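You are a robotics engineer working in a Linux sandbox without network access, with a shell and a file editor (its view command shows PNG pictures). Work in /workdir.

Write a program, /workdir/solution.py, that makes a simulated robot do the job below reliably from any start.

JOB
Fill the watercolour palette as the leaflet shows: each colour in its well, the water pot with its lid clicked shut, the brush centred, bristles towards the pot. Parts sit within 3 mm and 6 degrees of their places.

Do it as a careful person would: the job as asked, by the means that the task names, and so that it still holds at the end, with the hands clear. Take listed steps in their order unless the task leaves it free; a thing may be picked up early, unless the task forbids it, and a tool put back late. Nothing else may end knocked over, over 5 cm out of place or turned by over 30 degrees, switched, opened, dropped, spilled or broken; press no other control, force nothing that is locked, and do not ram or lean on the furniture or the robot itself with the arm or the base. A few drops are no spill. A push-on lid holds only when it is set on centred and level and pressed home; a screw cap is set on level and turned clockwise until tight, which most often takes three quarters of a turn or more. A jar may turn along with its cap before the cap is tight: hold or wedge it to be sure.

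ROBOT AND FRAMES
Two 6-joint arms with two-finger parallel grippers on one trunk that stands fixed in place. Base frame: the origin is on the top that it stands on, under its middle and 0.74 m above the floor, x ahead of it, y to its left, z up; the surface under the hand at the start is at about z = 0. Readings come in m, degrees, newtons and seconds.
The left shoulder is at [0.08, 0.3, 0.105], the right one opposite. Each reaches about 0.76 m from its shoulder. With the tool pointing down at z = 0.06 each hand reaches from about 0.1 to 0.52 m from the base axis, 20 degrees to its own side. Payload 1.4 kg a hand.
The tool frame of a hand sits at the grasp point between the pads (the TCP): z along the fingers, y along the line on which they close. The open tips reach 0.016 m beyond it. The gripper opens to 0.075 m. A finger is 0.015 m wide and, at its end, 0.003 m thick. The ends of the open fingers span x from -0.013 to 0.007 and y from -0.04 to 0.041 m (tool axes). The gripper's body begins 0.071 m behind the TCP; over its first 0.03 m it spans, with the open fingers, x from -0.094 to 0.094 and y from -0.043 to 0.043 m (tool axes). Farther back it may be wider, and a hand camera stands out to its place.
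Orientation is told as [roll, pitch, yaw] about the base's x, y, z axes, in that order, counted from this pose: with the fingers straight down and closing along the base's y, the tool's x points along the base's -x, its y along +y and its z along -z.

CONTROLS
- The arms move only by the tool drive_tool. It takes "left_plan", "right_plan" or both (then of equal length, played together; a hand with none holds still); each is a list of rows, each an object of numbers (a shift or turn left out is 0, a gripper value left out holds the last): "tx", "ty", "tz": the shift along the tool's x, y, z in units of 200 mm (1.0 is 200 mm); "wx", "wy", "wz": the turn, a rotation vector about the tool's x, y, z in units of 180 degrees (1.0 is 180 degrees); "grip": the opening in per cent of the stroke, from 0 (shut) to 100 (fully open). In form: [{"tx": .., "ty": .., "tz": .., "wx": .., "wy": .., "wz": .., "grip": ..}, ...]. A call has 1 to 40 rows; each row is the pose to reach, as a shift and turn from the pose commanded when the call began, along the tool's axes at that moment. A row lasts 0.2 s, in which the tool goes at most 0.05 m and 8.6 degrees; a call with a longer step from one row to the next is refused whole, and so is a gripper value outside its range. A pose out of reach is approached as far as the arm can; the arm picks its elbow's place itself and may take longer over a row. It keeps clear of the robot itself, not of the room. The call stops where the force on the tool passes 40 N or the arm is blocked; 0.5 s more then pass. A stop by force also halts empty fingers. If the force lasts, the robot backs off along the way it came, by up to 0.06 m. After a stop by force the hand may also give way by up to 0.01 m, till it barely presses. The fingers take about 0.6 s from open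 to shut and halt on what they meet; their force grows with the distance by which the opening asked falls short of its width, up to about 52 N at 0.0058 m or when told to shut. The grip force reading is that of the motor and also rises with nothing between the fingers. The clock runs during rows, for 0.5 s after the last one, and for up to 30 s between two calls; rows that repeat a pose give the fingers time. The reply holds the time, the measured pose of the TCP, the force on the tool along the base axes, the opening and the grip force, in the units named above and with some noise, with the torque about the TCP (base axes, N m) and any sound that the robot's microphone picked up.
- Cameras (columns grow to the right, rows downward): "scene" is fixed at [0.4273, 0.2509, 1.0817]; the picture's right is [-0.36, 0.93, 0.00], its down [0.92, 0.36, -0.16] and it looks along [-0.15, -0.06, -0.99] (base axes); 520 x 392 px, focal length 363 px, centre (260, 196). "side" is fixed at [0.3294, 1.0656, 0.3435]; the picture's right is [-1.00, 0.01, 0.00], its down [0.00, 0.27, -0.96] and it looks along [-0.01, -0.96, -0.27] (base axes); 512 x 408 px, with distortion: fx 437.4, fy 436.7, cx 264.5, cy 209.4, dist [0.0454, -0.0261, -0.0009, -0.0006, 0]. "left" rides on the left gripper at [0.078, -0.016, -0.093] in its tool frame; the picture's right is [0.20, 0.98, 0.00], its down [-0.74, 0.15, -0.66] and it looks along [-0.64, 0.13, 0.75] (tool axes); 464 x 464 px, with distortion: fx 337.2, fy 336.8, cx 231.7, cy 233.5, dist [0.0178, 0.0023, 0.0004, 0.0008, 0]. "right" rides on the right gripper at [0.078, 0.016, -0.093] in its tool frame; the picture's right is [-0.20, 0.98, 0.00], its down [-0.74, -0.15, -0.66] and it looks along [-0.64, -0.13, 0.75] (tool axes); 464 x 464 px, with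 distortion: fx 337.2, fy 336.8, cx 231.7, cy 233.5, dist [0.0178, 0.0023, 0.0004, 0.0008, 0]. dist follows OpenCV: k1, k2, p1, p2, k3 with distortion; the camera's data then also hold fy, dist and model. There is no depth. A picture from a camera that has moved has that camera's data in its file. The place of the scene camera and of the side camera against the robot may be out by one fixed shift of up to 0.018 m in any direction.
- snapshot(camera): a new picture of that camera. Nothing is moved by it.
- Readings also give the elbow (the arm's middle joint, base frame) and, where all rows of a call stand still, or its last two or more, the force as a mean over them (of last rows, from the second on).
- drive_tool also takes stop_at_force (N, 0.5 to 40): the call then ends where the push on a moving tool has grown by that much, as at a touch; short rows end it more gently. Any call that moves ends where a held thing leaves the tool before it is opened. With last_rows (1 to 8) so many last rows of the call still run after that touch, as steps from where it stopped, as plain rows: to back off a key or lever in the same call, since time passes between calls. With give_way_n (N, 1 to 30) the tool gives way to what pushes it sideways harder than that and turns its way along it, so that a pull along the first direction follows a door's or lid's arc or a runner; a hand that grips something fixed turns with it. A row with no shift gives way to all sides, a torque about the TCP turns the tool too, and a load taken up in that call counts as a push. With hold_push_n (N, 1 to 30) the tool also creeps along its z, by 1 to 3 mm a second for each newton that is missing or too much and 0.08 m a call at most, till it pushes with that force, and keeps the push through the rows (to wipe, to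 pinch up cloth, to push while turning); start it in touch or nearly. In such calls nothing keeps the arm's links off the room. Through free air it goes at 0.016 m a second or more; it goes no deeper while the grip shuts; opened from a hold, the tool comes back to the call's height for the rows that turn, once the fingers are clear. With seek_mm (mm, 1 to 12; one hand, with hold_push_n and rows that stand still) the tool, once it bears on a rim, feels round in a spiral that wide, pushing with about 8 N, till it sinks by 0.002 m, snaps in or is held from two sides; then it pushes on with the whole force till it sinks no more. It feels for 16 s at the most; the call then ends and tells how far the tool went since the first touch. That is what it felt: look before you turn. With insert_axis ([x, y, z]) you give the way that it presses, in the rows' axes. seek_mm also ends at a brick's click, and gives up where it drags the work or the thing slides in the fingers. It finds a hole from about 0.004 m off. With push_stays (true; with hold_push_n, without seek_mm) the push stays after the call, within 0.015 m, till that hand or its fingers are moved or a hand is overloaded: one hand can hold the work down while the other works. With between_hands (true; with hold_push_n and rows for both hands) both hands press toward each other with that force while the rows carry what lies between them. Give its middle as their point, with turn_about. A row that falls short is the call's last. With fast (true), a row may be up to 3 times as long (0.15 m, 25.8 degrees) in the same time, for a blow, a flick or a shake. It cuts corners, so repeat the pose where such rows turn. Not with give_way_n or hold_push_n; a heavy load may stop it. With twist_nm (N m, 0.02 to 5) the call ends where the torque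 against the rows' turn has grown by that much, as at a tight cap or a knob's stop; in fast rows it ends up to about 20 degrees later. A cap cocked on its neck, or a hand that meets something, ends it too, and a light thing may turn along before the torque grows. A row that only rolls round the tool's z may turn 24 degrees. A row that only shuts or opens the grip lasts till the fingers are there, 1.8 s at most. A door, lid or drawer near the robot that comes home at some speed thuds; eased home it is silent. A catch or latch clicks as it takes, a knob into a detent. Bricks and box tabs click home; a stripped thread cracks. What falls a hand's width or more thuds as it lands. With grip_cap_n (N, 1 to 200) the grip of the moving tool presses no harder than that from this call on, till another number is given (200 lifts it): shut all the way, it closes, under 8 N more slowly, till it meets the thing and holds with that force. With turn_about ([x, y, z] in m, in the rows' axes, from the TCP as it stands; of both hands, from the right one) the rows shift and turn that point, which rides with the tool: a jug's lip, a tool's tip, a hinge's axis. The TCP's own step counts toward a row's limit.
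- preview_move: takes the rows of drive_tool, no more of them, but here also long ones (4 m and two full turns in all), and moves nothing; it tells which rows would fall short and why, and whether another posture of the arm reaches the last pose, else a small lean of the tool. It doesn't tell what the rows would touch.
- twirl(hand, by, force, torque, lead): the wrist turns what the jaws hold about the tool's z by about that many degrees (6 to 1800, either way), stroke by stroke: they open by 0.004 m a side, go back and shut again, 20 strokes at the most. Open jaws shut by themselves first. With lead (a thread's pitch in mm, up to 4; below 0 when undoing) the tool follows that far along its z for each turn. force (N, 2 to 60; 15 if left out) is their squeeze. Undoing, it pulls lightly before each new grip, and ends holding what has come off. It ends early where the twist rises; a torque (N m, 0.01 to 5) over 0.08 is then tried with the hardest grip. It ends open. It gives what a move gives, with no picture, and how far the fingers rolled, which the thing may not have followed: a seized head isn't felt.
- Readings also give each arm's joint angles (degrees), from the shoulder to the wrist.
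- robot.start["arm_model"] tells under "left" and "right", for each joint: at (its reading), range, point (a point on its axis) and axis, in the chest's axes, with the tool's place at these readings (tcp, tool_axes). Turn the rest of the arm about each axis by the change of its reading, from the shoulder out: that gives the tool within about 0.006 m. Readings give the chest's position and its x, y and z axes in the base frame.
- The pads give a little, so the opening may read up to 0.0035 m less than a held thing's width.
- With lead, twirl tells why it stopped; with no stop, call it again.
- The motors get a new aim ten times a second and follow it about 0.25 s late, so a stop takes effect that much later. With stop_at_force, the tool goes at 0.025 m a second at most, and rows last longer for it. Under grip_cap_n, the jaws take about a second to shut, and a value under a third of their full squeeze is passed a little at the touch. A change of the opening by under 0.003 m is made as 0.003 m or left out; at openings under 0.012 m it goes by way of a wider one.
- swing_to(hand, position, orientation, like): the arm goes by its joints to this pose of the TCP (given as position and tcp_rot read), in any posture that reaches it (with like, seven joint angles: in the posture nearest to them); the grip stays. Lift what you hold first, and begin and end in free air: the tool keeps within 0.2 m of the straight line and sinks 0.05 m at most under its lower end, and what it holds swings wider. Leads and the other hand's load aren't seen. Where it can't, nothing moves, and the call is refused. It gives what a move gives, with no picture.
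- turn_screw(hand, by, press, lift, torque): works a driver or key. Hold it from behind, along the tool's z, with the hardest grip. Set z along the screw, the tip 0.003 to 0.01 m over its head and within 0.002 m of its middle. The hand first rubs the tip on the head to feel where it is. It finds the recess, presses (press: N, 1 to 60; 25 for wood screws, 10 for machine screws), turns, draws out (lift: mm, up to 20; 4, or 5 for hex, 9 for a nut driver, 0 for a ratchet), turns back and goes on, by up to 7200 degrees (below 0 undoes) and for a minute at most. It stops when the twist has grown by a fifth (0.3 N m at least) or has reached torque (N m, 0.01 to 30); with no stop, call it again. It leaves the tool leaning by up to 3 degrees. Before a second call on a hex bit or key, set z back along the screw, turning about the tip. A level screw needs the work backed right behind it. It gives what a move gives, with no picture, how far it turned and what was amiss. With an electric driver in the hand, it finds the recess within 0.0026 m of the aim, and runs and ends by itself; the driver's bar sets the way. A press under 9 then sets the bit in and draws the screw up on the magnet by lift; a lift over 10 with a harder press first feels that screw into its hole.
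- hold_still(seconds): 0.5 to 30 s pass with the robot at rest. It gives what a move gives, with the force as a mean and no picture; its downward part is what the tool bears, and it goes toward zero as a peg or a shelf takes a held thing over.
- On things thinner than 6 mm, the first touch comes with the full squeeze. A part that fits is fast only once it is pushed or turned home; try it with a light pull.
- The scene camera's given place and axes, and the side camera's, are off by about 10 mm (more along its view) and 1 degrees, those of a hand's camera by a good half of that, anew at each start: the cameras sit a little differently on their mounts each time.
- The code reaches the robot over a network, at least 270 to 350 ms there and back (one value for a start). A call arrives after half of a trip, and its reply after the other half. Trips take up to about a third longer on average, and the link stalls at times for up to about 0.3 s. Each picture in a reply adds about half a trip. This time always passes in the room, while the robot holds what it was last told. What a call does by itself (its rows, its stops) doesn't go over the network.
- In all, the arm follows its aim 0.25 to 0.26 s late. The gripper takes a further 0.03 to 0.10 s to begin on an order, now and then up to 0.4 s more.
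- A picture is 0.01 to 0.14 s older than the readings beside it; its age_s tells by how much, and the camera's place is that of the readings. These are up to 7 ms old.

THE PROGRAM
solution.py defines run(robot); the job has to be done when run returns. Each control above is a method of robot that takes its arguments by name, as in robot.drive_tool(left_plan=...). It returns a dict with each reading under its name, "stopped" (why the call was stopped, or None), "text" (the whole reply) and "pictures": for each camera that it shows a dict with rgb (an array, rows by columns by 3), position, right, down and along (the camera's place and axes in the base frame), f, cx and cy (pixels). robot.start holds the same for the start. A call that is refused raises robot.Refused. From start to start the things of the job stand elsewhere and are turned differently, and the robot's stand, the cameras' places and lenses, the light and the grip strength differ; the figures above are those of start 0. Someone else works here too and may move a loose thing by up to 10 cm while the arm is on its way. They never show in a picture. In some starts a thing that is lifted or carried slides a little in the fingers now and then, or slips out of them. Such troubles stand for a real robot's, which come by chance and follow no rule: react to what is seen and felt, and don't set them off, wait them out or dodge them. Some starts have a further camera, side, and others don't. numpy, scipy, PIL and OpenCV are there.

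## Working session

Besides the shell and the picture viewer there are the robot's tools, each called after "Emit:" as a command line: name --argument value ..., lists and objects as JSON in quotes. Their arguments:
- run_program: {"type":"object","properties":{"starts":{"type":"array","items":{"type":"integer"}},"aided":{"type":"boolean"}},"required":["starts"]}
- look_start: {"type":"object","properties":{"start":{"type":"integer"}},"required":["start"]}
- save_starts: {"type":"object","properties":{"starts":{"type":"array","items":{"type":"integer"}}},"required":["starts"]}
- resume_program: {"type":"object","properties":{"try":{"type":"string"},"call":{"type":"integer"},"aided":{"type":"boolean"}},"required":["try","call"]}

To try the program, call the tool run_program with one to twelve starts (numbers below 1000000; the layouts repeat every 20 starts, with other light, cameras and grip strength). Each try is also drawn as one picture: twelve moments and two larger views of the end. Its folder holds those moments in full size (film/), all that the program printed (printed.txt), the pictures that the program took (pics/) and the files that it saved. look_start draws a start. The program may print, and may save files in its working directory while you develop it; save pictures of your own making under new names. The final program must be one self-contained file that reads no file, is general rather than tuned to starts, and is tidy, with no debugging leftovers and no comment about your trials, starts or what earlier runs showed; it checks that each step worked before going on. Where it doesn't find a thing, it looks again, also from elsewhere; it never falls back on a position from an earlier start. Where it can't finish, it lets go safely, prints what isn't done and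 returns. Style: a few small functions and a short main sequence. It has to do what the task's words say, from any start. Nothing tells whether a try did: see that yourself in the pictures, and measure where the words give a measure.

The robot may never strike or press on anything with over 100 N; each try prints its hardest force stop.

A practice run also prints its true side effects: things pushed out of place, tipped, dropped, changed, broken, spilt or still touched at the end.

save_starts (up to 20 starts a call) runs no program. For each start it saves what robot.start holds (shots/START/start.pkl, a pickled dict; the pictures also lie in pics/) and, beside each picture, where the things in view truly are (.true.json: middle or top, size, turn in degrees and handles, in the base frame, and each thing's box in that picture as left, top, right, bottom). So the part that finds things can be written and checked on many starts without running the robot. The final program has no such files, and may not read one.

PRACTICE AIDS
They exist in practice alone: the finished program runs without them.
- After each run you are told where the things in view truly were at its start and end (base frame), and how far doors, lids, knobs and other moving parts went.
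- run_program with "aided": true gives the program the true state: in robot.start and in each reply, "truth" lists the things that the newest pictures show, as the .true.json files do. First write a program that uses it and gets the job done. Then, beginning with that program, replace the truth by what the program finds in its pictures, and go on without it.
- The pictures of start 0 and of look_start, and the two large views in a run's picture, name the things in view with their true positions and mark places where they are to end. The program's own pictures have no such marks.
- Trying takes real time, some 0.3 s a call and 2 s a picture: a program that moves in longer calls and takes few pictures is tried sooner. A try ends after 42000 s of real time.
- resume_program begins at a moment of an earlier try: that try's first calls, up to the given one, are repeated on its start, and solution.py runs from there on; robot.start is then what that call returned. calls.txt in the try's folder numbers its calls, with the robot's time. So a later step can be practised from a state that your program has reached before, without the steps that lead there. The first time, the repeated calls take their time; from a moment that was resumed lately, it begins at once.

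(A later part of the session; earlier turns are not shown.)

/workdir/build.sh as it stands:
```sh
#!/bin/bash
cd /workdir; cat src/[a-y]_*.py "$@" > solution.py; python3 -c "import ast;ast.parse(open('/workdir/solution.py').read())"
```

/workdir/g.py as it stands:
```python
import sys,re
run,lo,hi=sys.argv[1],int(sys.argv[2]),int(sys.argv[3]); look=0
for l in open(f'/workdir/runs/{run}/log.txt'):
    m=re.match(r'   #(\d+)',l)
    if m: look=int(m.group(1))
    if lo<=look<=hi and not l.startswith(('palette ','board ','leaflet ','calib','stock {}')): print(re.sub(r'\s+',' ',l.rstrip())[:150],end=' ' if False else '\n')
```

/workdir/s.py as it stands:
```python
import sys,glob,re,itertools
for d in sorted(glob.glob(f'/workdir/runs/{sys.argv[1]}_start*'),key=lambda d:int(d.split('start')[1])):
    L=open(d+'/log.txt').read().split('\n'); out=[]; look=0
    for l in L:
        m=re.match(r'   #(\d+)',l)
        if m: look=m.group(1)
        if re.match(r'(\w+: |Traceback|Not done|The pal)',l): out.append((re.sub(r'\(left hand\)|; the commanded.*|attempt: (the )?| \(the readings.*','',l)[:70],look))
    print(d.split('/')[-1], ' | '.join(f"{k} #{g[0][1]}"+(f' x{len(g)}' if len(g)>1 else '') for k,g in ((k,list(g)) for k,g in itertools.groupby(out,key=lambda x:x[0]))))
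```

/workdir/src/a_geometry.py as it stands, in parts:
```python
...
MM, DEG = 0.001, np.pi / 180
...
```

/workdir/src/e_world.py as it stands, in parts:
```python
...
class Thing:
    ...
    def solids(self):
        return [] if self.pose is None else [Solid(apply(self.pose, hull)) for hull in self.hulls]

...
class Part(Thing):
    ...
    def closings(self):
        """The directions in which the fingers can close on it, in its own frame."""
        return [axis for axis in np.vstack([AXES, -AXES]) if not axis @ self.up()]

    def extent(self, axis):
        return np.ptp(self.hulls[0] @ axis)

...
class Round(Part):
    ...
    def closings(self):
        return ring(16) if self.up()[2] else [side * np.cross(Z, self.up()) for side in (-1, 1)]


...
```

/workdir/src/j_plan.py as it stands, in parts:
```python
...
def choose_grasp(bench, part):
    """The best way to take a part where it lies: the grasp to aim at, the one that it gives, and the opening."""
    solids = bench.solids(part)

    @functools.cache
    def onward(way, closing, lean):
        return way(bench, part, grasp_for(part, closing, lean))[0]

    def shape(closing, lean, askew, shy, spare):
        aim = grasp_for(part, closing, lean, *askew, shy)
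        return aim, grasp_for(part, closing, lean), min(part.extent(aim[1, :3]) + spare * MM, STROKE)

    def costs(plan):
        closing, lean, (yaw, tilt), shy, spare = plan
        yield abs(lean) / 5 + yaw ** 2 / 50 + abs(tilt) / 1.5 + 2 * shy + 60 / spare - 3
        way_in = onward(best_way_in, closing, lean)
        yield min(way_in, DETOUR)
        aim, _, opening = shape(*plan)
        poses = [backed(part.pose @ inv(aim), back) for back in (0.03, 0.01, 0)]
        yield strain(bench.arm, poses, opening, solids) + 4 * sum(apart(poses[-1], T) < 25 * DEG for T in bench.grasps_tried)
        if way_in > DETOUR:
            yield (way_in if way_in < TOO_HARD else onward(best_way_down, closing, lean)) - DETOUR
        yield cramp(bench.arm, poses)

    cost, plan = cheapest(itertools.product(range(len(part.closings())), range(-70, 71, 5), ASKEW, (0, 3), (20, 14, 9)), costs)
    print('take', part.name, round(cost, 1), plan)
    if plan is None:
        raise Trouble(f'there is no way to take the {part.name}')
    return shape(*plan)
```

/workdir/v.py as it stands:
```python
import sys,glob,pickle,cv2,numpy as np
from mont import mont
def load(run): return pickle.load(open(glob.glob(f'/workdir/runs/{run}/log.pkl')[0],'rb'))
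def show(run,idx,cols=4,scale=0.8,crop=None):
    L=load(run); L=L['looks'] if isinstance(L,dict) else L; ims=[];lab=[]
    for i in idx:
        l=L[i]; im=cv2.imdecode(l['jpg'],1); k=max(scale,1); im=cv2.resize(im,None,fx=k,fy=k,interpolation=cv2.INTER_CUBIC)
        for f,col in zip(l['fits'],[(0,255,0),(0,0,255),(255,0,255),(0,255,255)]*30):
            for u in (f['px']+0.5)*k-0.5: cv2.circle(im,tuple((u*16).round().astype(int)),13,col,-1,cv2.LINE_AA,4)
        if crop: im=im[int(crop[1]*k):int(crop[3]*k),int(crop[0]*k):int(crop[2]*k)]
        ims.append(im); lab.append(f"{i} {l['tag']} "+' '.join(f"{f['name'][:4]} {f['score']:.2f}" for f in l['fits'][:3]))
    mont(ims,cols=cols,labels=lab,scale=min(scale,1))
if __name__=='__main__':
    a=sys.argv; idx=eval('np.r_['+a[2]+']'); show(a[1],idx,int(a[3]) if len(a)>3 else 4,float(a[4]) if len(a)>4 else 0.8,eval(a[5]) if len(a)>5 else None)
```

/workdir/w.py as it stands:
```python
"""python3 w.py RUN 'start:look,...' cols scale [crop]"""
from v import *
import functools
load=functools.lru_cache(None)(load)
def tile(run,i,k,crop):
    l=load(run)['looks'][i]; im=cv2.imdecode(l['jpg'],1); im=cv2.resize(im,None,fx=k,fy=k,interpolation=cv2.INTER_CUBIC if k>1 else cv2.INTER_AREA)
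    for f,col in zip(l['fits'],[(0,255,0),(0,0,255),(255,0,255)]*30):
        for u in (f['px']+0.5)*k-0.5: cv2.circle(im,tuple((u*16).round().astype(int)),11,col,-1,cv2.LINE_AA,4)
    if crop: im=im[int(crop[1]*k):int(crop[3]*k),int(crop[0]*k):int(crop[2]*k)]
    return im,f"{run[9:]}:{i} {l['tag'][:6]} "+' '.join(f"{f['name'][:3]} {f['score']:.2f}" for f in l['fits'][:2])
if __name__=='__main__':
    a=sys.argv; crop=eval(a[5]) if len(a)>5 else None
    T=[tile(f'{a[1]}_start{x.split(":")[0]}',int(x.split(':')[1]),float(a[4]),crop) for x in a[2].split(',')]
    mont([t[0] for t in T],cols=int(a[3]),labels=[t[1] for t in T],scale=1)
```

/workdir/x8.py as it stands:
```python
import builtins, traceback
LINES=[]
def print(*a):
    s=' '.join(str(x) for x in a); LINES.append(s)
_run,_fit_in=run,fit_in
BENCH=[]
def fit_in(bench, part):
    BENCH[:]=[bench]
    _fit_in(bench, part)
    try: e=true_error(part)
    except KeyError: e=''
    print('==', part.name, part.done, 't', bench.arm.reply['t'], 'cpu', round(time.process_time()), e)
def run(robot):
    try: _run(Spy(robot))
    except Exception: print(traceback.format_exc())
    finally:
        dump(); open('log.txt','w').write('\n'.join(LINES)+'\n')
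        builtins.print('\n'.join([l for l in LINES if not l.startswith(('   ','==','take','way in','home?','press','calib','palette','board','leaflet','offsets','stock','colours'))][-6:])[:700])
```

```bash
cd /workdir && python3 - <<'EOF'
def sub(f,a,b,n=1):
    s=open(f).read(); assert s.count(a)>=1,(f,a); open(f,'w').write(s.replace(a,b,n))
sub('src/j_plan.py',"""        yield abs(lean) / 5 + yaw ** 2 / 50 + abs(tilt) / 1.5 + 2 * shy + 60 / spare - 3
""","""        shallow = shy + abs(tilt) * DEG * widths[closing] / 4
        yield abs(lean) / 5 + yaw ** 2 / 50 + abs(tilt) / 2.5 + 0.8 * shallow ** 2 + 60 / spare - 3
""")
sub('src/j_plan.py',"    solids = bench.solids(part)\n\n    @functools.cache","    solids, widths = bench.solids(part), [part.extent(across) / MM for across in part.closings()]\n\n    @functools.cache")
sub('src/j_plan.py',"range(len(part.closings()))","range(len(widths))")
EOF
python3 -m cProfile -s cumtime t45.py '[11,18]' | head -40 | cut -c1-150
```

```text
11 whi:41t20 yel:49L-45y10>[45,0]1 red:12L-25 bro:40L-40>[40,0]1 55 s 38
18 ora:46L30y10>[30,0]1 bro:19L-30 47 s 46
         111972314 function calls (111812452 primitive calls) in 104.093 seconds

   Ordered by: cumulative time

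   ncalls  tottime  percall  cumtime  percall filename:lineno(function)
    526/1    0.005    0.000  104.094  104.094 {built-in method builtins.exec}
        1    0.003    0.003  104.094  104.094 t45.py:1(<module>)
  1261/61    0.473    0.000  101.595    1.665 j_plan.py:16(cheapest)
366627/302230    0.110    0.000  100.866    0.000 {built-in method builtins.next}
       29    0.002    0.000   99.825    3.442 t45.py:6(quiet)
       29    0.217    0.007   99.823    3.442 j_plan.py:104(choose_grasp)
   548729    0.521    0.000   98.684    0.000 j_plan.py:116(costs)
    33826    0.165    0.000   82.755    0.002 j_plan.py:28(strain)
     1200    0.017    0.000   64.221    0.054 j_plan.py:108(onward)
     1205    0.032    0.000   64.058    0.053 j_plan.py:47(best_way_in)
    72836    0.098    0.000   60.173    0.001 j_plan.py:52(costs)
    90083    3.729    0.000   41.693    0.000 d_arm.py:31(inverse)
   836447   10.124    0.000   33.338    0.000 numeric.py:1556(cross)
123522/90685    0.189    0.000   33.281    0.000 {built-in method builtins.min}
    43829    0.040    0.000   32.608    0.001 j_plan.py:32(<genexpr>)
    32837    0.922    0.000   32.567    0.001 f_clear.py:24(clearance)
   661667    1.497    0.000   26.967    0.000 f_clear.py:31(<genexpr>)
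83603/38444    0.063    0.000   26.045    0.001 {built-in method builtins.all}
    90230    0.052    0.000   26.028    0.000 j_plan.py:30(<genexpr>)
    56404    0.369    0.000   25.976    0.000 d_arm.py:86(reaches)
    33679    0.166    0.000   24.485    0.001 d_arm.py:91(joints)
   518842    3.068    0.000   23.511    0.000 a_geometry.py:72(angle)
   635487    5.795    0.000   21.644    0.000 a_geometry.py:110(distance)
  2556259    5.648    0.000   21.486    0.000 numeric.py:1482(moveaxis)
  2053271   17.452    0.000   17.452    0.000 {method 'reduce' of 'numpy.ufunc' objects}
   706645    0.310    0.000   16.072    0.000 {method 'max' of 'numpy.ndarray' objects}
   728992    0.202    0.000   15.802    0.000 _methods.py:41(_amax)
  5112718    8.528    0.000   13.375    0.000 numeric.py:1420(normalize_axis_tuple)
    36818    0.851    0.000    8.715    0.000 j_plan.py:94(grasp_for)
    17809    0.062    0.000    8.570    0.000 j_plan.py:112(shape)
    33679    1.584    0.000    8.196    0.000 d_arm.py:52(load)
   832580    0.559    0.000    5.688    0.000 a_geometry.py:24(turn)
   832580    4.788    0.000    4.788    0.000 {Rodrigues}
```

```bash
cd /workdir && ./build.sh dev.py x8.py && rm -rf old/src_019; cp -r src old/src_019
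```

```text
(no output)
```

Emit:
run_program --starts '[27,31,21,24,25,28,29,30,32,35,36,38]' --aided true

```text
start 27: the program ran to its end; ended at 5058 s after 1934 calls; force stops 0; side effects: none; picture: runs/019_start27/film.png
truly, at the start (base frame, m): beech palette middle [0.375, 0.166, 0.028], turned -136.0 degrees; white watercolour pan middle [0.224, 0.015, 0.016], turned -86.0 degrees; yellow watercolour pan middle [0.655, 0.3, 0.016], turned -76.0 degrees; orange watercolour pan middle [0.125, -0.04, 0.015], turned -67.0 degrees; red watercolour pan middle [0.471, 0.287, 0.016], turned -136.0 degrees; pink watercolour pan middle [0.514, 0.411, 0.016], turned 78.0 degrees; purple watercolour pan middle [0.195, 0.102, 0.016], turned 97.0 degrees; blue watercolour pan middle [0.449, 0.401, 0.016], turned 7.0 degrees; green watercolour pan middle [0.097, 0.029, 0.016], turned -120.0 degrees; brown watercolour pan middle [0.626, 0.393, 0.012], turned -2.0 degrees; black watercolour pan middle [0.571, 0.214, 0.016], turned 68.0 degrees; steel water pot middle [0.282, -0.012, 0.027], turned -136.0 degrees; wash brush middle [0.291, 0.253, 0.022], turned -136.0 degrees; teal pot lid middle [0.193, -0.096, 0.015], turned -78.0 degrees; watercolour board middle [0.361, 0.181, 0.009], turned -136.0 degrees; watercolour palette leaflet middle [0.558, -0.005, 0.133], turned -133.0 degrees
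truly, at the end (base frame, m): beech palette middle [0.374, 0.166, 0.028], turned -136.0 degrees; white watercolour pan middle [0.476, 0.2, 0.03], turned 44.0 degrees; yellow watercolour pan middle [0.45, 0.175, 0.03], turned -136.0 degrees; orange watercolour pan middle [0.424, 0.15, 0.03], turned 43.0 degrees; red watercolour pan middle [0.397, 0.126, 0.03], turned -136.0 degrees; pink watercolour pan middle [0.371, 0.101, 0.03], turned 43.0 degrees; purple watercolour pan middle [0.437, 0.241, 0.03], turned -136.0 degrees; blue watercolour pan middle [0.412, 0.216, 0.03], turned 44.0 degrees; green watercolour pan middle [0.385, 0.191, 0.03], turned -136.0 degrees; brown watercolour pan middle [0.359, 0.166, 0.03], turned -136.0 degrees; black watercolour pan middle [0.333, 0.141, 0.03], turned 44.0 degrees; steel water pot middle [0.321, 0.088, 0.037], turned -97.0 degrees; wash brush middle [0.334, 0.205, 0.04], turned -136.0 degrees; teal pot lid middle [0.321, 0.088, 0.052], turned -49.0 degrees
attempt: the brown pan is not where it was
attempt: the brown pan is not where it was
attempt: the brown pan is not where it was
attempt: the brown pan is not where it was
attempt: the brown pan is not where it was
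Not done: brown pan

start 31: the program ran to its end; ended at 1220 s after 498 calls; force stops 0; side effects: none; picture: runs/019_start31/film.png
truly, at the start (base frame, m): beech palette middle [0.375, 0.163, 0.028], turned -135.0 degrees; white watercolour pan middle [0.124, -0.055, 0.013], turned 141.0 degrees; yellow watercolour pan middle [0.701, 0.299, 0.007], turned -48.0 degrees; orange watercolour pan middle [0.187, 0.015, 0.016], turned -142.0 degrees; red watercolour pan middle [0.613, 0.261, 0.016], turned -27.0 degrees; pink watercolour pan middle [0.395, 0.349, 0.016], turned 9.0 degrees; purple watercolour pan middle [0.194, 0.089, 0.016], turned -15.0 degrees; blue watercolour pan middle [0.447, 0.32, 0.016], turned -99.0 degrees; green watercolour pan middle [0.105, 0.189, 0.007], turned -7.0 degrees; brown watercolour pan middle [0.594, 0.414, 0.012], turned 16.0 degrees; black watercolour pan middle [0.558, 0.2, 0.016], turned 46.0 degrees; steel water pot middle [0.269, -0.016, 0.027], turned -166.0 degrees; wash brush middle [0.288, 0.247, 0.022], turned -135.0 degrees; teal pot lid middle [0.23, -0.074, 0.015], turned -135.0 degrees; watercolour board middle [0.361, 0.177, 0.009], turned -135.0 degrees; watercolour palette leaflet middle [0.544, -0.026, 0.133], turned -137.0 degrees
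truly, at the end (base frame, m): beech palette middle [0.374, 0.163, 0.028], turned -135.0 degrees; white watercolour pan middle [0.475, 0.2, 0.03], turned -135.0 degrees; yellow watercolour pan middle [0.449, 0.174, 0.03], turned 45.0 degrees; orange watercolour pan middle [0.423, 0.149, 0.03], turned -135.0 degrees; red watercolour pan middle [0.399, 0.123, 0.03], turned 45.0 degrees; pink watercolour pan middle [0.374, 0.098, 0.03], turned 45.0 degrees; purple watercolour pan middle [0.434, 0.239, 0.03], turned 45.0 degrees; blue watercolour pan middle [0.409, 0.214, 0.03], turned -134.0 degrees; green watercolour pan middle [0.384, 0.188, 0.03], turned 46.0 degrees; brown watercolour pan middle [0.358, 0.163, 0.03], turned 45.0 degrees; black watercolour pan middle [0.334, 0.137, 0.03], turned 45.0 degrees; steel water pot middle [0.324, 0.084, 0.037], turned -151.0 degrees; wash brush middle [0.335, 0.202, 0.04], turned -135.0 degrees; teal pot lid middle [0.324, 0.084, 0.052], turned -105.0 degrees
attempt: the white pan did not go in
attempt: the white pan did not go in
attempt: the water pot does not sit in its place
The palette is filled.

start 21: the program ran to its end; ended at 886 s after 360 calls; force stops 0; side effects: none; picture: runs/019_start21/film.png
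truly, at the start (base frame, m): beech palette middle [0.393, 0.166, 0.028], turned -135.0 degrees; white watercolour pan middle [0.227, 0.028, 0.016], turned 139.0 degrees; yellow watercolour pan middle [0.604, 0.285, 0.016], turned 119.0 degrees; orange watercolour pan middle [0.185, -0.042, 0.016], turned -156.0 degrees; red watercolour pan middle [0.624, 0.357, 0.016], turned -60.0 degrees; pink watercolour pan middle [0.523, 0.454, 0.016], turned 114.0 degrees; purple watercolour pan middle [0.089, 0.169, 0.007], turned 45.0 degrees; blue watercolour pan middle [0.392, 0.393, 0.014], turned -3.0 degrees; green watercolour pan middle [0.119, 0.007, 0.016], turned -69.0 degrees; brown watercolour pan middle [0.587, 0.391, 0.016], turned 147.0 degrees; black watercolour pan middle [0.473, 0.1, 0.016], turned 94.0 degrees; steel water pot middle [0.304, -0.039, 0.027], turned -120.0 degrees; wash brush middle [0.307, 0.251, 0.022], turned -135.0 degrees; teal pot lid middle [0.263, -0.1, 0.015], turned -137.0 degrees; watercolour board middle [0.379, 0.18, 0.009], turned -135.0 degrees; watercolour palette leaflet middle [0.56, -0.009, 0.133], turned -134.0 degrees
truly, at the end (base frame, m): beech palette middle [0.392, 0.166, 0.028], turned -135.0 degrees; white watercolour pan middle [0.493, 0.202, 0.03], turned -135.0 degrees; yellow watercolour pan middle [0.467, 0.176, 0.03], turned 45.0 degrees; orange watercolour pan middle [0.441, 0.151, 0.03], turned -135.0 degrees; red watercolour pan middle [0.416, 0.125, 0.03], turned -136.0 degrees; pink watercolour pan middle [0.39, 0.1, 0.03], turned 45.0 degrees; purple watercolour pan middle [0.454, 0.242, 0.03], turned 45.0 degrees; blue watercolour pan middle [0.428, 0.216, 0.03], turned -135.0 degrees; green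 watercolour pan middle [0.402, 0.191, 0.03], turned 45.0 degrees; brown watercolour pan middle [0.377, 0.166, 0.03], turned -136.0 degrees; black watercolour pan middle [0.351, 0.14, 0.03], turned 45.0 degrees; steel water pot middle [0.34, 0.087, 0.037], turned -121.0 degrees; wash brush middle [0.352, 0.204, 0.04], turned -136.0 degrees; teal pot lid middle [0.34, 0.087, 0.052], turned -62.0 degrees
The palette is filled.

start 24: the program ran to its end; ended at 1073 s after 444 calls; force stops 0; side effects: none; picture: runs/019_start24/film.png
truly, at the start (base frame, m): beech palette middle [0.362, 0.126, 0.028], turned -136.0 degrees; white watercolour pan middle [0.223, -0.013, 0.016], turned 130.0 degrees; yellow watercolour pan middle [0.638, 0.313, 0.016], turned 86.0 degrees; orange watercolour pan middle [0.135, -0.075, 0.012], turned -72.0 degrees; red watercolour pan middle [0.489, 0.251, 0.016], turned 124.0 degrees; pink watercolour pan middle [0.433, 0.409, 0.016], turned 145.0 degrees; purple watercolour pan middle [0.153, 0.032, 0.016], turned -36.0 degrees; blue watercolour pan middle [0.381, 0.371, 0.016], turned 74.0 degrees; green watercolour pan middle [0.096, 0.079, 0.016], turned -138.0 degrees; brown watercolour pan middle [0.571, 0.391, 0.016], turned 50.0 degrees; black watercolour pan middle [0.556, 0.298, 0.016], turned 156.0 degrees; steel water pot middle [0.272, -0.045, 0.027], turned 63.0 degrees; wash brush middle [0.288, 0.247, 0.022], turned -135.0 degrees; teal pot lid middle [0.234, -0.134, 0.013], turned 7.0 degrees; watercolour board middle [0.361, 0.177, 0.009], turned -135.0 degrees; watercolour palette leaflet middle [0.529, -0.038, 0.133], turned -135.0 degrees
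truly, at the end (base frame, m): beech palette middle [0.362, 0.126, 0.028], turned -136.0 degrees; white watercolour pan middle [0.463, 0.16, 0.03], turned -136.0 degrees; yellow watercolour pan middle [0.437, 0.135, 0.03], turned 43.0 degrees; orange watercolour pan middle [0.411, 0.111, 0.03], turned 43.0 degrees; red watercolour pan middle [0.384, 0.085, 0.03], turned 44.0 degrees; pink watercolour pan middle [0.358, 0.061, 0.03], turned 44.0 degrees; purple watercolour pan middle [0.424, 0.201, 0.03], turned 44.0 degrees; blue watercolour pan middle [0.398, 0.176, 0.03], turned 43.0 degrees; green watercolour pan middle [0.372, 0.151, 0.03], turned -137.0 degrees; brown watercolour pan middle [0.347, 0.126, 0.03], turned 44.0 degrees; black watercolour pan middle [0.32, 0.101, 0.03], turned -137.0 degrees; steel water pot middle [0.308, 0.048, 0.037], turned 75.0 degrees; wash brush middle [0.323, 0.166, 0.04], turned -136.0 degrees; teal pot lid middle [0.308, 0.048, 0.052], turned 21.0 degrees
attempt: a pose is out of reach
attempt: the orange pan did not go in
attempt: the orange pan did not go in
attempt: the water pot did not go in
attempt: the water pot does not sit in its place
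The palette is filled.

start 25: the program ran to its end; ended at 942 s after 377 calls; force stops 0; side effects: none; picture: runs/019_start25/film.png
truly, at the start (base frame, m): beech palette middle [0.375, 0.163, 0.028], turned -135.0 degrees; white watercolour pan middle [0.223, 0.046, 0.016], turned -135.0 degrees; yellow watercolour pan middle [0.678, 0.283, 0.011], turned -33.0 degrees; orange watercolour pan middle [0.178, -0.028, 0.016], turned -122.0 degrees; red watercolour pan middle [0.618, 0.318, 0.016], turned 57.0 degrees; pink watercolour pan middle [0.518, 0.488, 0.013], turned 107.0 degrees; purple watercolour pan middle [0.179, 0.08, 0.016], turned 148.0 degrees; blue watercolour pan middle [0.298, 0.428, 0.007], turned -89.0 degrees; green watercolour pan middle [0.146, 0.143, 0.016], turned -76.0 degrees; brown watercolour pan middle [0.482, 0.281, 0.016], turned 154.0 degrees; black watercolour pan middle [0.487, 0.12, 0.016], turned 157.0 degrees; steel water pot middle [0.314, -0.045, 0.027], turned 44.0 degrees; wash brush middle [0.288, 0.247, 0.022], turned -135.0 degrees; teal pot lid middle [0.244, -0.097, 0.015], turned 156.0 degrees; watercolour board middle [0.361, 0.177, 0.009], turned -135.0 degrees; watercolour palette leaflet middle [0.518, -0.04, 0.133], turned -134.0 degrees
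truly, at the end (base frame, m): beech palette middle [0.374, 0.163, 0.028], turned -135.0 degrees; white watercolour pan middle [0.474, 0.2, 0.03], turned -135.0 degrees; yellow watercolour pan middle [0.449, 0.175, 0.03], turned 46.0 degrees; orange watercolour pan middle [0.424, 0.149, 0.03], turned -135.0 degrees; red watercolour pan middle [0.397, 0.123, 0.03], turned 45.0 degrees; pink watercolour pan middle [0.373, 0.097, 0.03], turned 45.0 degrees; purple watercolour pan middle [0.435, 0.24, 0.03], turned -135.0 degrees; blue watercolour pan middle [0.409, 0.214, 0.03], turned -135.0 degrees; green watercolour pan middle [0.384, 0.189, 0.03], turned 45.0 degrees; brown watercolour pan middle [0.358, 0.163, 0.03], turned 45.0 degrees; black watercolour pan middle [0.333, 0.138, 0.03], turned -135.0 degrees; steel water pot middle [0.322, 0.084, 0.037], turned -32.0 degrees; wash brush middle [0.335, 0.203, 0.04], turned -135.0 degrees; teal pot lid middle [0.322, 0.084, 0.052], turned -114.0 degrees
The palette is filled.

start 28: the program ran to its end; ended at 1018 s after 415 calls; force stops 0; side effects: none; picture: runs/019_start28/film.png
truly, at the start (base frame, m): beech palette middle [0.375, 0.163, 0.028], turned -135.0 degrees; white watercolour pan middle [0.233, 0.021, 0.016], turned 13.0 degrees; yellow watercolour pan middle [0.57, 0.308, 0.016], turned 106.0 degrees; orange watercolour pan middle [0.185, -0.03, 0.016], turned -133.0 degrees; red watercolour pan middle [0.625, 0.39, 0.012], turned 114.0 degrees; pink watercolour pan middle [0.297, 0.435, 0.007], turned 80.0 degrees; purple watercolour pan middle [0.104, 0.167, 0.007], turned 116.0 degrees; blue watercolour pan middle [0.508, 0.496, 0.013], turned 99.0 degrees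; green watercolour pan middle [0.133, 0.119, 0.016], turned 145.0 degrees; brown watercolour pan middle [0.692, 0.326, 0.007], turned 29.0 degrees; black watercolour pan middle [0.524, 0.272, 0.016], turned 37.0 degrees; steel water pot middle [0.286, -0.018, 0.027], turned -135.0 degrees; wash brush middle [0.288, 0.247, 0.022], turned -135.0 degrees; teal pot lid middle [0.217, -0.09, 0.015], turned -36.0 degrees; watercolour palette leaflet middle [0.522, -0.047, 0.133], turned -130.0 degrees
truly, at the end (base frame, m): beech palette middle [0.381, 0.163, 0.028], turned -136.0 degrees; white watercolour pan middle [0.481, 0.198, 0.03], turned 44.0 degrees; yellow watercolour pan middle [0.456, 0.172, 0.03], turned 43.0 degrees; orange watercolour pan middle [0.431, 0.148, 0.03], turned -136.0 degrees; red watercolour pan middle [0.404, 0.123, 0.03], turned 44.0 degrees; pink watercolour pan middle [0.378, 0.098, 0.03], turned 44.0 degrees; purple watercolour pan middle [0.442, 0.238, 0.03], turned -136.0 degrees; blue watercolour pan middle [0.417, 0.213, 0.03], turned 44.0 degrees; green watercolour pan middle [0.391, 0.188, 0.03], turned -136.0 degrees; brown watercolour pan middle [0.366, 0.163, 0.03], turned 44.0 degrees; black watercolour pan middle [0.339, 0.138, 0.03], turned 44.0 degrees; steel water pot middle [0.328, 0.084, 0.037], turned -123.0 degrees; wash brush middle [0.341, 0.202, 0.04], turned -136.0 degrees; teal pot lid middle [0.328, 0.084, 0.052], turned -6.0 degrees
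The palette is filled.

start 29: the program ran to its end; ended at 904 s after 375 calls; force stops 0; side effects: none; picture: runs/019_start29/film.png
truly, at the start (base frame, m): beech palette middle [0.375, 0.163, 0.028], turned -135.0 degrees; white watercolour pan middle [0.23, 0.064, 0.016], turned -105.0 degrees; yellow watercolour pan middle [0.595, 0.304, 0.016], turned -176.0 degrees; orange watercolour pan middle [0.173, -0.052, 0.016], turned -138.0 degrees; red watercolour pan middle [0.541, 0.342, 0.016], turned 120.0 degrees; pink watercolour pan middle [0.46, 0.433, 0.016], turned 106.0 degrees; purple watercolour pan middle [0.129, 0.004, 0.016], turned 3.0 degrees; blue watercolour pan middle [0.533, 0.463, 0.015], turned 76.0 degrees; green watercolour pan middle [0.11, 0.137, 0.012], turned -87.0 degrees; brown watercolour pan middle [0.617, 0.361, 0.016], turned -136.0 degrees; black watercolour pan middle [0.556, 0.228, 0.016], turned -38.0 degrees; steel water pot middle [0.267, -0.001, 0.027], turned -37.0 degrees; wash brush middle [0.288, 0.247, 0.022], turned -135.0 degrees; teal pot lid middle [0.24, -0.124, 0.015], turned 97.0 degrees; watercolour board middle [0.361, 0.177, 0.009], turned -135.0 degrees; watercolour palette leaflet middle [0.555, 0.01, 0.133], turned -134.0 degrees
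truly, at the end (base frame, m): beech palette middle [0.374, 0.163, 0.028], turned -135.0 degrees; white watercolour pan middle [0.474, 0.2, 0.03], turned -135.0 degrees; yellow watercolour pan middle [0.449, 0.174, 0.03], turned -135.0 degrees; orange watercolour pan middle [0.424, 0.149, 0.03], turned -135.0 degrees; red watercolour pan middle [0.398, 0.124, 0.03], turned -135.0 degrees; pink watercolour pan middle [0.373, 0.097, 0.03], turned 45.0 degrees; purple watercolour pan middle [0.434, 0.239, 0.03], turned 45.0 degrees; blue watercolour pan middle [0.41, 0.214, 0.03], turned 45.0 degrees; green watercolour pan middle [0.384, 0.188, 0.03], turned -135.0 degrees; brown watercolour pan middle [0.359, 0.163, 0.03], turned -135.0 degrees; black watercolour pan middle [0.333, 0.137, 0.03], turned -135.0 degrees; steel water pot middle [0.323, 0.083, 0.037], turned -39.0 degrees; wash brush middle [0.334, 0.201, 0.04], turned -135.0 degrees; teal pot lid middle [0.323, 0.083, 0.052], turned -159.0 degrees
attempt: the blue pan is not where it was
The palette is filled.

start 30: the program ran to its end; ended at 919 s after 368 calls; force stops 0; side effects: none; picture: runs/019_start30/film.png
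truly, at the start (base frame, m): beech palette middle [0.375, 0.163, 0.028], turned -135.0 degrees; white watercolour pan middle [0.136, -0.065, 0.012], turned -135.0 degrees; yellow watercolour pan middle [0.648, 0.298, 0.016], turned 178.0 degrees; orange watercolour pan middle [0.184, -0.006, 0.016], turned -105.0 degrees; red watercolour pan middle [0.466, 0.303, 0.016], turned 122.0 degrees; pink watercolour pan middle [0.476, 0.38, 0.016], turned 70.0 degrees; purple watercolour pan middle [0.198, 0.1, 0.016], turned -162.0 degrees; blue watercolour pan middle [0.376, 0.462, 0.007], turned 11.0 degrees; green watercolour pan middle [0.124, 0.027, 0.016], turned 114.0 degrees; brown watercolour pan middle [0.624, 0.398, 0.007], turned 50.0 degrees; black watercolour pan middle [0.539, 0.28, 0.016], turned -8.0 degrees; steel water pot middle [0.286, -0.018, 0.027], turned -135.0 degrees; wash brush middle [0.288, 0.247, 0.022], turned -135.0 degrees; teal pot lid middle [0.278, -0.105, 0.013], turned 72.0 degrees; watercolour palette leaflet middle [0.56, 0.021, 0.133], turned -135.0 degrees
truly, at the end (base frame, m): beech palette middle [0.375, 0.163, 0.028], turned -135.0 degrees; white watercolour pan middle [0.476, 0.2, 0.03], turned 45.0 degrees; yellow watercolour pan middle [0.45, 0.174, 0.03], turned -136.0 degrees; orange watercolour pan middle [0.425, 0.149, 0.03], turned -135.0 degrees; red watercolour pan middle [0.399, 0.123, 0.03], turned 45.0 degrees; pink watercolour pan middle [0.373, 0.098, 0.03], turned 45.0 degrees; purple watercolour pan middle [0.436, 0.239, 0.03], turned -135.0 degrees; blue watercolour pan middle [0.411, 0.214, 0.03], turned 46.0 degrees; green watercolour pan middle [0.385, 0.189, 0.03], turned -135.0 degrees; brown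 watercolour pan middle [0.36, 0.163, 0.03], turned 44.0 degrees; black watercolour pan middle [0.334, 0.138, 0.03], turned -134.0 degrees; steel water pot middle [0.324, 0.085, 0.037], turned -104.0 degrees; wash brush middle [0.336, 0.203, 0.04], turned -135.0 degrees; teal pot lid middle [0.324, 0.085, 0.052], turned 104.0 degrees
attempt: the white pan did not go in
The palette is filled.

start 32: the program ran to its end; ended at 1030 s after 419 calls; force stops 0; side effects: none; picture: runs/019_start32/film.png
truly, at the start (base frame, m): beech palette middle [0.375, 0.163, 0.028], turned -135.0 degrees; white watercolour pan middle [0.134, -0.07, 0.012], turned 65.0 degrees; yellow watercolour pan middle [0.54, 0.312, 0.016], turned -73.0 degrees; orange watercolour pan middle [0.166, -0.011, 0.016], turned -135.0 degrees; red watercolour pan middle [0.66, 0.289, 0.016], turned 108.0 degrees; pink watercolour pan middle [0.531, 0.516, 0.007], turned 160.0 degrees; purple watercolour pan middle [0.155, 0.135, 0.016], turned -91.0 degrees; blue watercolour pan middle [0.343, 0.417, 0.007], turned -178.0 degrees; green watercolour pan middle [0.113, 0.091, 0.016], turned -65.0 degrees; brown watercolour pan middle [0.552, 0.368, 0.016], turned -135.0 degrees; black watercolour pan middle [0.507, 0.254, 0.016], turned -30.0 degrees; steel water pot middle [0.327, -0.04, 0.027], turned -131.0 degrees; wash brush middle [0.288, 0.247, 0.022], turned -135.0 degrees; teal pot lid middle [0.225, -0.117, 0.015], turned 163.0 degrees; watercolour board middle [0.361, 0.177, 0.009], turned -135.0 degrees; watercolour palette leaflet middle [0.552, -0.019, 0.133], turned -133.0 degrees
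truly, at the end (base frame, m): beech palette middle [0.374, 0.162, 0.028], turned -135.0 degrees; white watercolour pan middle [0.474, 0.199, 0.03], turned 45.0 degrees; yellow watercolour pan middle [0.449, 0.174, 0.03], turned -135.0 degrees; orange watercolour pan middle [0.424, 0.148, 0.03], turned -135.0 degrees; red watercolour pan middle [0.398, 0.122, 0.03], turned 44.0 degrees; pink watercolour pan middle [0.373, 0.097, 0.03], turned 45.0 degrees; purple watercolour pan middle [0.435, 0.239, 0.03], turned 45.0 degrees; blue watercolour pan middle [0.41, 0.213, 0.03], turned -135.0 degrees; green watercolour pan middle [0.384, 0.187, 0.03], turned 45.0 degrees; brown watercolour pan middle [0.359, 0.162, 0.03], turned -135.0 degrees; black watercolour pan middle [0.333, 0.136, 0.03], turned -135.0 degrees; steel water pot middle [0.323, 0.084, 0.037], turned -88.0 degrees; wash brush middle [0.334, 0.201, 0.04], turned -135.0 degrees; teal pot lid middle [0.323, 0.084, 0.052], turned 149.0 degrees
attempt: the white pan did not go in
attempt: the white pan did not go in
attempt: the water pot does not sit in its place
attempt: the lid did not go in
The palette is filled.

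start 35: the program ran to its end; ended at 1105 s after 454 calls; force stops 0; side effects: none; picture: runs/019_start35/film.png
truly, at the start (base frame, m): beech palette middle [0.383, 0.179, 0.028], turned -125.0 degrees; white watercolour pan middle [0.245, 0.072, 0.016], turned 37.0 degrees; yellow watercolour pan middle [0.64, 0.308, 0.016], turned -20.0 degrees; orange watercolour pan middle [0.169, -0.025, 0.016], turned -43.0 degrees; red watercolour pan middle [0.605, 0.404, 0.011], turned 45.0 degrees; pink watercolour pan middle [0.481, 0.385, 0.016], turned -168.0 degrees; purple watercolour pan middle [0.123, 0.166, 0.007], turned 40.0 degrees; blue watercolour pan middle [0.556, 0.464, 0.007], turned -121.0 degrees; green watercolour pan middle [0.109, 0.073, 0.016], turned -135.0 degrees; brown watercolour pan middle [0.55, 0.326, 0.016], turned -9.0 degrees; black watercolour pan middle [0.552, 0.254, 0.016], turned -135.0 degrees; steel water pot middle [0.286, -0.068, 0.027], turned -17.0 degrees; wash brush middle [0.289, 0.249, 0.022], turned -135.0 degrees; teal pot lid middle [0.238, -0.145, 0.011], turned -157.0 degrees; watercolour palette leaflet middle [0.55, -0.015, 0.133], turned -135.0 degrees
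truly, at the end (base frame, m): beech palette middle [0.383, 0.179, 0.028], turned -125.0 degrees; white watercolour pan middle [0.476, 0.232, 0.03], turned 55.0 degrees; yellow watercolour pan middle [0.455, 0.204, 0.03], turned 55.0 degrees; orange watercolour pan middle [0.434, 0.174, 0.03], turned 55.0 degrees; red watercolour pan middle [0.413, 0.144, 0.03], turned -125.0 degrees; pink watercolour pan middle [0.393, 0.115, 0.03], turned -125.0 degrees; purple watercolour pan middle [0.429, 0.265, 0.03], turned 55.0 degrees; blue watercolour pan middle [0.41, 0.236, 0.03], turned -125.0 degrees; green watercolour pan middle [0.388, 0.207, 0.03], turned -125.0 degrees; brown watercolour pan middle [0.368, 0.177, 0.03], turned 55.0 degrees; black watercolour pan middle [0.347, 0.147, 0.03], turned -125.0 degrees; steel water pot middle [0.346, 0.093, 0.037], turned -87.0 degrees; wash brush middle [0.337, 0.213, 0.04], turned -125.0 degrees; teal pot lid middle [0.346, 0.093, 0.052], turned -116.0 degrees
attempt: the water pot does not sit in its place
attempt: the water pot does not sit in its place
attempt: the brush does not sit in its place
The palette is filled.

start 36: the program ran to its end; ended at 809 s after 361 calls; force stops 0; side effects: none; picture: runs/019_start36/film.png
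truly, at the start (base frame, m): beech palette middle [0.391, 0.162, 0.028], turned -135.0 degrees; white watercolour pan middle [0.219, 0.02, 0.016], turned 67.0 degrees; yellow watercolour pan middle [0.613, 0.278, 0.016], turned -62.0 degrees; orange watercolour pan middle [0.185, -0.06, 0.016], turned -163.0 degrees; red watercolour pan middle [0.51, 0.311, 0.016], turned -135.0 degrees; pink watercolour pan middle [0.44, 0.338, 0.016], turned -165.0 degrees; purple watercolour pan middle [0.171, 0.142, 0.016], turned 71.0 degrees; blue watercolour pan middle [0.475, 0.379, 0.016], turned -19.0 degrees; green watercolour pan middle [0.141, 0.055, 0.016], turned -21.0 degrees; brown watercolour pan middle [0.584, 0.402, 0.016], turned -79.0 degrees; black watercolour pan middle [0.546, 0.233, 0.016], turned -47.0 degrees; steel water pot middle [0.301, -0.046, 0.027], turned -136.0 degrees; wash brush middle [0.304, 0.246, 0.022], turned -135.0 degrees; teal pot lid middle [0.257, -0.105, 0.015], turned 80.0 degrees; watercolour board middle [0.376, 0.176, 0.009], turned -135.0 degrees; watercolour palette leaflet middle [0.554, -0.008, 0.133], turned -133.0 degrees
truly, at the end (base frame, m): beech palette middle [0.39, 0.162, 0.028], turned -135.0 degrees; white watercolour pan middle [0.49, 0.199, 0.03], turned 45.0 degrees; yellow watercolour pan middle [0.465, 0.174, 0.03], turned -135.0 degrees; orange watercolour pan middle [0.439, 0.147, 0.03], turned -135.0 degrees; red watercolour pan middle [0.414, 0.122, 0.03], turned -135.0 degrees; pink watercolour pan middle [0.389, 0.096, 0.03], turned -135.0 degrees; purple watercolour pan middle [0.45, 0.238, 0.03], turned 45.0 degrees; blue watercolour pan middle [0.425, 0.212, 0.03], turned 45.0 degrees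; green watercolour pan middle [0.399, 0.187, 0.03], turned 46.0 degrees; brown watercolour pan middle [0.374, 0.161, 0.03], turned -135.0 degrees; black watercolour pan middle [0.349, 0.136, 0.03], turned -135.0 degrees; steel water pot middle [0.339, 0.083, 0.037], turned -104.0 degrees; wash brush middle [0.348, 0.199, 0.04], turned -135.0 degrees; teal pot lid middle [0.339, 0.083, 0.052], turned 65.0 degrees
The palette is filled.

start 38: the program ran to its end; ended at 914 s after 398 calls; force stops 0; side effects: none; picture: runs/019_start38/film.png
truly, at the start (base frame, m): beech palette middle [0.375, 0.163, 0.028], turned -135.0 degrees; white watercolour pan middle [0.204, 0.025, 0.016], turned -52.0 degrees; yellow watercolour pan middle [0.534, 0.371, 0.016], turned 50.0 degrees; orange watercolour pan middle [0.128, -0.056, 0.013], turned -35.0 degrees; red watercolour pan middle [0.508, 0.325, 0.016], turned 145.0 degrees; pink watercolour pan middle [0.308, 0.489, 0.007], turned -172.0 degrees; purple watercolour pan middle [0.117, 0.069, 0.016], turned -138.0 degrees; blue watercolour pan middle [0.475, 0.438, 0.016], turned 137.0 degrees; green watercolour pan middle [0.103, 0.135, 0.007], turned -38.0 degrees; brown watercolour pan middle [0.617, 0.36, 0.016], turned -136.0 degrees; black watercolour pan middle [0.592, 0.226, 0.016], turned 174.0 degrees; steel water pot middle [0.289, 0.005, 0.027], turned 102.0 degrees; wash brush middle [0.288, 0.247, 0.022], turned -135.0 degrees; teal pot lid middle [0.198, -0.12, 0.014], turned 54.0 degrees; watercolour board middle [0.361, 0.177, 0.009], turned -135.0 degrees; watercolour palette leaflet middle [0.548, -0.01, 0.133], turned -135.0 degrees
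truly, at the end (base frame, m): beech palette middle [0.375, 0.163, 0.028], turned -135.0 degrees; white watercolour pan middle [0.475, 0.199, 0.03], turned 46.0 degrees; yellow watercolour pan middle [0.45, 0.173, 0.03], turned 45.0 degrees; orange watercolour pan middle [0.424, 0.148, 0.03], turned 45.0 degrees; red watercolour pan middle [0.398, 0.123, 0.03], turned 45.0 degrees; pink watercolour pan middle [0.373, 0.097, 0.03], turned 45.0 degrees; purple watercolour pan middle [0.435, 0.239, 0.03], turned -135.0 degrees; blue watercolour pan middle [0.41, 0.214, 0.03], turned 45.0 degrees; green watercolour pan middle [0.384, 0.188, 0.03], turned 45.0 degrees; brown watercolour pan middle [0.36, 0.163, 0.03], turned -135.0 degrees; black watercolour pan middle [0.334, 0.137, 0.03], turned -135.0 degrees; steel water pot middle [0.323, 0.084, 0.037], turned 135.0 degrees; wash brush middle [0.334, 0.201, 0.04], turned -135.0 degrees; teal pot lid middle [0.323, 0.084, 0.052], turned 84.0 degrees
truly, parts that move: brown mailer front wall turns from 90 (shut) to 0 (open) degrees: 0 at the start, 0 to 0 on the way, 0 at the end
attempt: the orange pan did not go in
attempt: the orange pan did not go in
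The palette is filled.
```

```bash
cd /workdir; python3 s.py 019 | cut -c1-700; grep -n "brown" runs/019_start27/log.txt | grep -v "^.*check_held" | head -30 | cut -c1-140; grep "^colours" runs/019_start*/log.txt | cut -c10-
```

```text
019_start21 The palette is filled. #145
019_start24 a pose is out of reach #37 | orange pan did not go in #56 x2 | water pot did not go in #145 | water pot does not sit in its place #149 | The palette is filled. #179
019_start25 The palette is filled. #153
019_start27 orange pan did not go in #57 x2 | brown pan does not sit in its place #150 | brown pan is not where it was #151 x3 | brown pan does not sit in its place #183 | brown pan is not where it was #184 x29 | water pot does not sit in its place #402 x3 | brown pan is not where it was #465 x24 | Not done: brown pan #728
019_start28 The palette is filled. #158
019_start29 blue pan is not where it was #77 | The palette is filled. #146
019_start30 white pan did not go in #33 | The palette is filled. #148
019_start31 white pan did not go in #36 x2 | water pot does not sit in its place #165 | The palette is filled. #194
019_start32 white pan did not go in #22 x2 | water pot does not sit in its place #132 | lid did not go in #150 | The palette is filled. #167
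019_start35 water pot does not sit in its place #126 x2 | brush does not sit in its place #164 | The palette is filled. #176
019_start36 The palette is filled. #144
019_start38 orange pan did not go in #44 x2 | The palette is filled. #153
15:stock {'white pan': 4.7, 'yellow pan': 3.6, 'orange pan': 5.1, 'red pan': 5.0, 'pink pan': 5.8, 'purple pan': 6.0, 'blue pan': 4.2, 'gree
249:   #120 sees brown pan 0.81 [-0.6 -2.   1.9  0.   1.1 -0. ]  
251:take brown pan 66.9 (1, -40, (0, 0), 0, 20)
252:   #121 sees brown pan 0.73 [-0.2 -0.7  0.2 -0.3 -0.2  3.4]  
258:stock {'brown pan': 7.4}
259:   #127 sees brown pan 0.72 [-0.2 -1.6 -0.8  0.8 -4.2 -0. ]  
261:take brown pan 47.7 (0, -5, (0, 0), 0, 20)
262:   #128 sees brown pan 0.61 [ 1.3  1.   0.1  0.3  2.1 -0.5]  
264:   #129 sees brown pan 0.59 [ 0.   0.3  1.  -0.1  0.1  0.3]  
266:   #130 sees brown pan 0.56 [-0.   0.   0.3 -0.1 -0.1 -0. ]  
273:stock {'brown pan': 8.9}
274:   #141 sees brown pan 0.48 [ 0.8 -0.6 -1.1 -3.3  4.4  0.4]  
276:take brown pan 0.6 (2, 0, (0, 0), 0, 20)
277:   #142 sees brown pan 0.49 [-0.   0.4  0.9 -0.9 -0.9  0.2]  
279:   #143 sees brown pan 0.46 [ 0.1 -0.8  0.4 -1.8  0.2  0.4]  
281:   #144 sees brown pan 0.44 [ 0.   0.1  0.2 -1.6  0.3 -0.1]  
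293:   #149 sees brown pan 0.40 [-0.  -0.2  1.  -7.6 -2.  -0.8] in palette [-0.  -0.2  1. ]
296:   #150 sees brown pan 0.40 [-1.   0.7 -0.3 -8.9  0.  -0.7] in palette [-1.   0.7 -0.3]
298:attempt: the brown pan does not sit in its place
299:   #151 sees brown pan 0.40 [-1.4  0.7 -0.9 -8.5 -0.3 -1.1] in palette [-1.4  0.7 -0.9]
301:attempt: the brown pan is not where it was
305:stock {'brown pan': 9.0}
306:   #158 sees brown pan 0.41 [ 1.3 -2.3 -1.2 -3.7  3.4 -3.4] in palette [-0.5  0.6  4.2]
308:attempt: the brown pan is not where it was
312:stock {'brown pan': 9.1}
313:   #166 sees brown pan 0.39 [-0.7 -1.4 -1.6 -0.6 -2.1  0.8] in palette [ 1.2 -0.5  3.9]
315:attempt: the brown pan is not where it was
319:stock {'brown pan': 9.0}
320:   #174 sees brown pan 0.46 [-0.   0.1 -0.2 -2.3 -0.8  0.3] in palette [ 0.7 -1.   4.6]
322:take brown pan 9.7 (0, -5, (0, 0), 0, 14)
start21/log.txt:colours [ 0.3  1.5  1.5 -0.   0.   1.5  0.8  1.1  0.2  0.2]
start21/log.txt:colours [0.6 1.9 1.9 0.3 0.6 1.6 1.2 1.4 0.6 1.5]
start24/log.txt:colours [ 1.5  2.   2.2  0.8  0.7  1.4  0.6  1.4  1.2 -0.3]
start24/log.txt:colours [ 0.   2.1  2.2  0.8  0.8  1.2  1.   1.6  1.2 -0.4]
start25/log.txt:colours [0.6 2.  2.9 1.2 1.1 1.7 1.5 1.8 1.4 1.5]
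start25/log.txt:colours [0.7 2.1 2.9 1.  1.3 1.6 1.3 1.7 1.3 1.5]
start27/log.txt:colours [-0.1  0.4  1.2  0.3  0.2  1.5  0.7  1.1  0.2]
start27/log.txt:colours [-0.1  0.5  1.2  0.2  0.3  1.4  0.5  0.9  1.5]
start27/log.txt:colours [-0.1  0.4  1.2  0.3  0.5  1.5  0.6  1.   1.5]
start27/log.txt:colours [-0.1  0.4  1.2  0.4  0.5  1.5  0.8  1.1  1.5]
start27/log.txt:colours [-0.1  0.5  1.2  0.2  0.5  1.3  0.5  1.   1.5]
start28/log.txt:colours [ 0.   1.6  2.1  0.4  0.5  1.3  0.3  0.7  0.6 -0.3]
start28/log.txt:colours [ 0.2  1.5  2.2  1.   0.9  1.7  0.8  1.1  1.2 -0.4]
start29/log.txt:colours [-0.4  2.   2.3  1.2  0.1  1.   0.4  1.6  1.5 -0.4]
start29/log.txt:colours [-0.3  2.1  2.2  1.2  0.2  1.   0.8  1.6  1.7  1.5]
start30/log.txt:colours [ 1.5  1.5  2.5  0.8  0.8  1.9  1.3  1.8  1.  -0.1]
start30/log.txt:colours [0.2 1.6 2.5 0.7 1.  2.  1.3 1.7 1.  1.5]
start31/log.txt:colours [ 0.5  1.8  2.9  1.2  2.1  2.3  1.7  2.1  1.8 -0.3]
start31/log.txt:colours [0.3 2.2 3.2 1.3 2.3 2.3 2.  2.2 2.1 1.5]
start32/log.txt:colours [ 1.5  2.   1.8  0.2  0.2  0.7 -0.2  0.2 -0.2  0.1]
start32/log.txt:colours [ 1.5  1.7  1.8  0.4  0.1  0.6 -0.4  0.3 -0.2  1.5]
start35/log.txt:colours [ 1.5  1.7  2.6  1.   0.1  0.7  0.7  1.5  1.4 -0.5]
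start35/log.txt:colours [ 1.5  1.5  2.5  0.8  0.2  1.5  0.5  1.3  1.4 -0.4]
start36/log.txt:colours [ 0.   1.3  2.1  0.8  0.5  1.1  0.9  1.7  1.2 -0.2]
start36/log.txt:colours [-0.1  1.5  2.1  0.8  0.8  1.3  1.1  1.6  1.3 -0.3]
start38/log.txt:colours [1.5 0.9 1.7 0.3 0.7 1.3 0.9 1.5 0.7 1.5]
start38/log.txt:colours [0.5 1.  1.7 0.2 0.9 1.3 0.9 1.4 0.5 1.5]
```

```bash
cd /workdir && python3 w.py 019 '27:120,27:127,27:130,27:141,27:144,27:149,27:150,27:402,24:149,31:165,32:132,35:126' 4 0.8; for a in "24 148 149" "31 164 165" "32 131 132" "35 125 126" "35 163 164" "27 401 402"; do set -- $a; python3 g.py 019_start$1 $2 $3 | grep -v "check_pal\|mism\|take"; done
```

```text
 #148 sees water pot 0.63 [-0.4 1.4 1.8 -8.2 -1.4 0.1] in palette [-0.4 1.4 1.8]
home? water pot [-0.4 1.4 1.8 -8.2 -1.4 0.1]
 #149 sees water pot 0.71 [-0.2 1.4 1.7 -8.2 -1.5 0.1] in palette [-0.2 1.4 1.7]
home? water pot [-0.2 1.4 1.7 -8.2 -1.5 0.1]
attempt: the water pot does not sit in its place
 #164 sees water pot 0.61 [-1.2 1.5 1. -8.3 -1.5 0.2] in palette [-1.2 1.5 1. ]
home? water pot [-1.2 1.5 1. -8.3 -1.5 0.2]
 #165 sees water pot 0.70 [-0.4 1.4 1.4 -8.5 -1.7 0.2] in palette [-0.4 1.4 1.4]
home? water pot [-0.4 1.4 1.4 -8.5 -1.7 0.2]
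attempt: the water pot does not sit in its place
 #131 sees water pot 0.68 [-1.3 0.5 2.1 -6. -5.4 -0. ] in palette [-1.3 0.5 2.1]
home? water pot [-1.3 0.5 2.1 -6. -5.4 -0. ]
 #132 sees water pot 0.66 [-1.1 1.2 1.4 -5.2 -5.4 -0. ] in palette [-1.1 1.2 1.4]
home? water pot [-1.1 1.2 1.4 -5.2 -5.4 -0. ]
attempt: the water pot does not sit in its place
 #125 sees water pot 0.63 [ 0.2 0.8 2.4 -7.9 1.6 -0. ] in palette [0.2 0.8 2.4]
home? water pot [ 0.2 0.8 2.4 -7.9 1.6 -0. ]
 #126 sees water pot 0.71 [ 0.2 1.6 1.4 -7.4 1.2 0. ] in palette [0.2 1.6 1.4]
home? water pot [ 0.2 1.6 1.4 -7.4 1.2 0. ]
attempt: the water pot does not sit in its place
 #163 sees brush 0.75 [ 4.1 -1.3 -5.4 -0. 2.7 -0.3] in palette [ 4.1 -1.3 -5.4]
home? brush [ 4.1 -1.3 -5.4 0.2 0.2 -0.3]
 #164 sees brush 0.72 [ 6.1 0.2 -2. 0. 1.3 0.4] in palette [ 6.1 0.2 -2. ]
home? brush [ 6.1 0.2 -2. 0.5 0.4 0.4]
attempt: the brush does not sit in its place
 #401 sees water pot 0.61 [ 0. 1.9 1.9 -8.3 1.9 -0.2] in palette [0. 1.9 1.9]
home? water pot [ 0. 1.9 1.9 -8.3 1.9 -0.2]
 #402 sees water pot 0.71 [ 0. 1.3 2. -7.8 1.6 0.4] in palette [0. 1.3 2. ]
home? water pot [ 0. 1.3 2. -7.8 1.6 0.4]
attempt: the water pot does not sit in its place
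```

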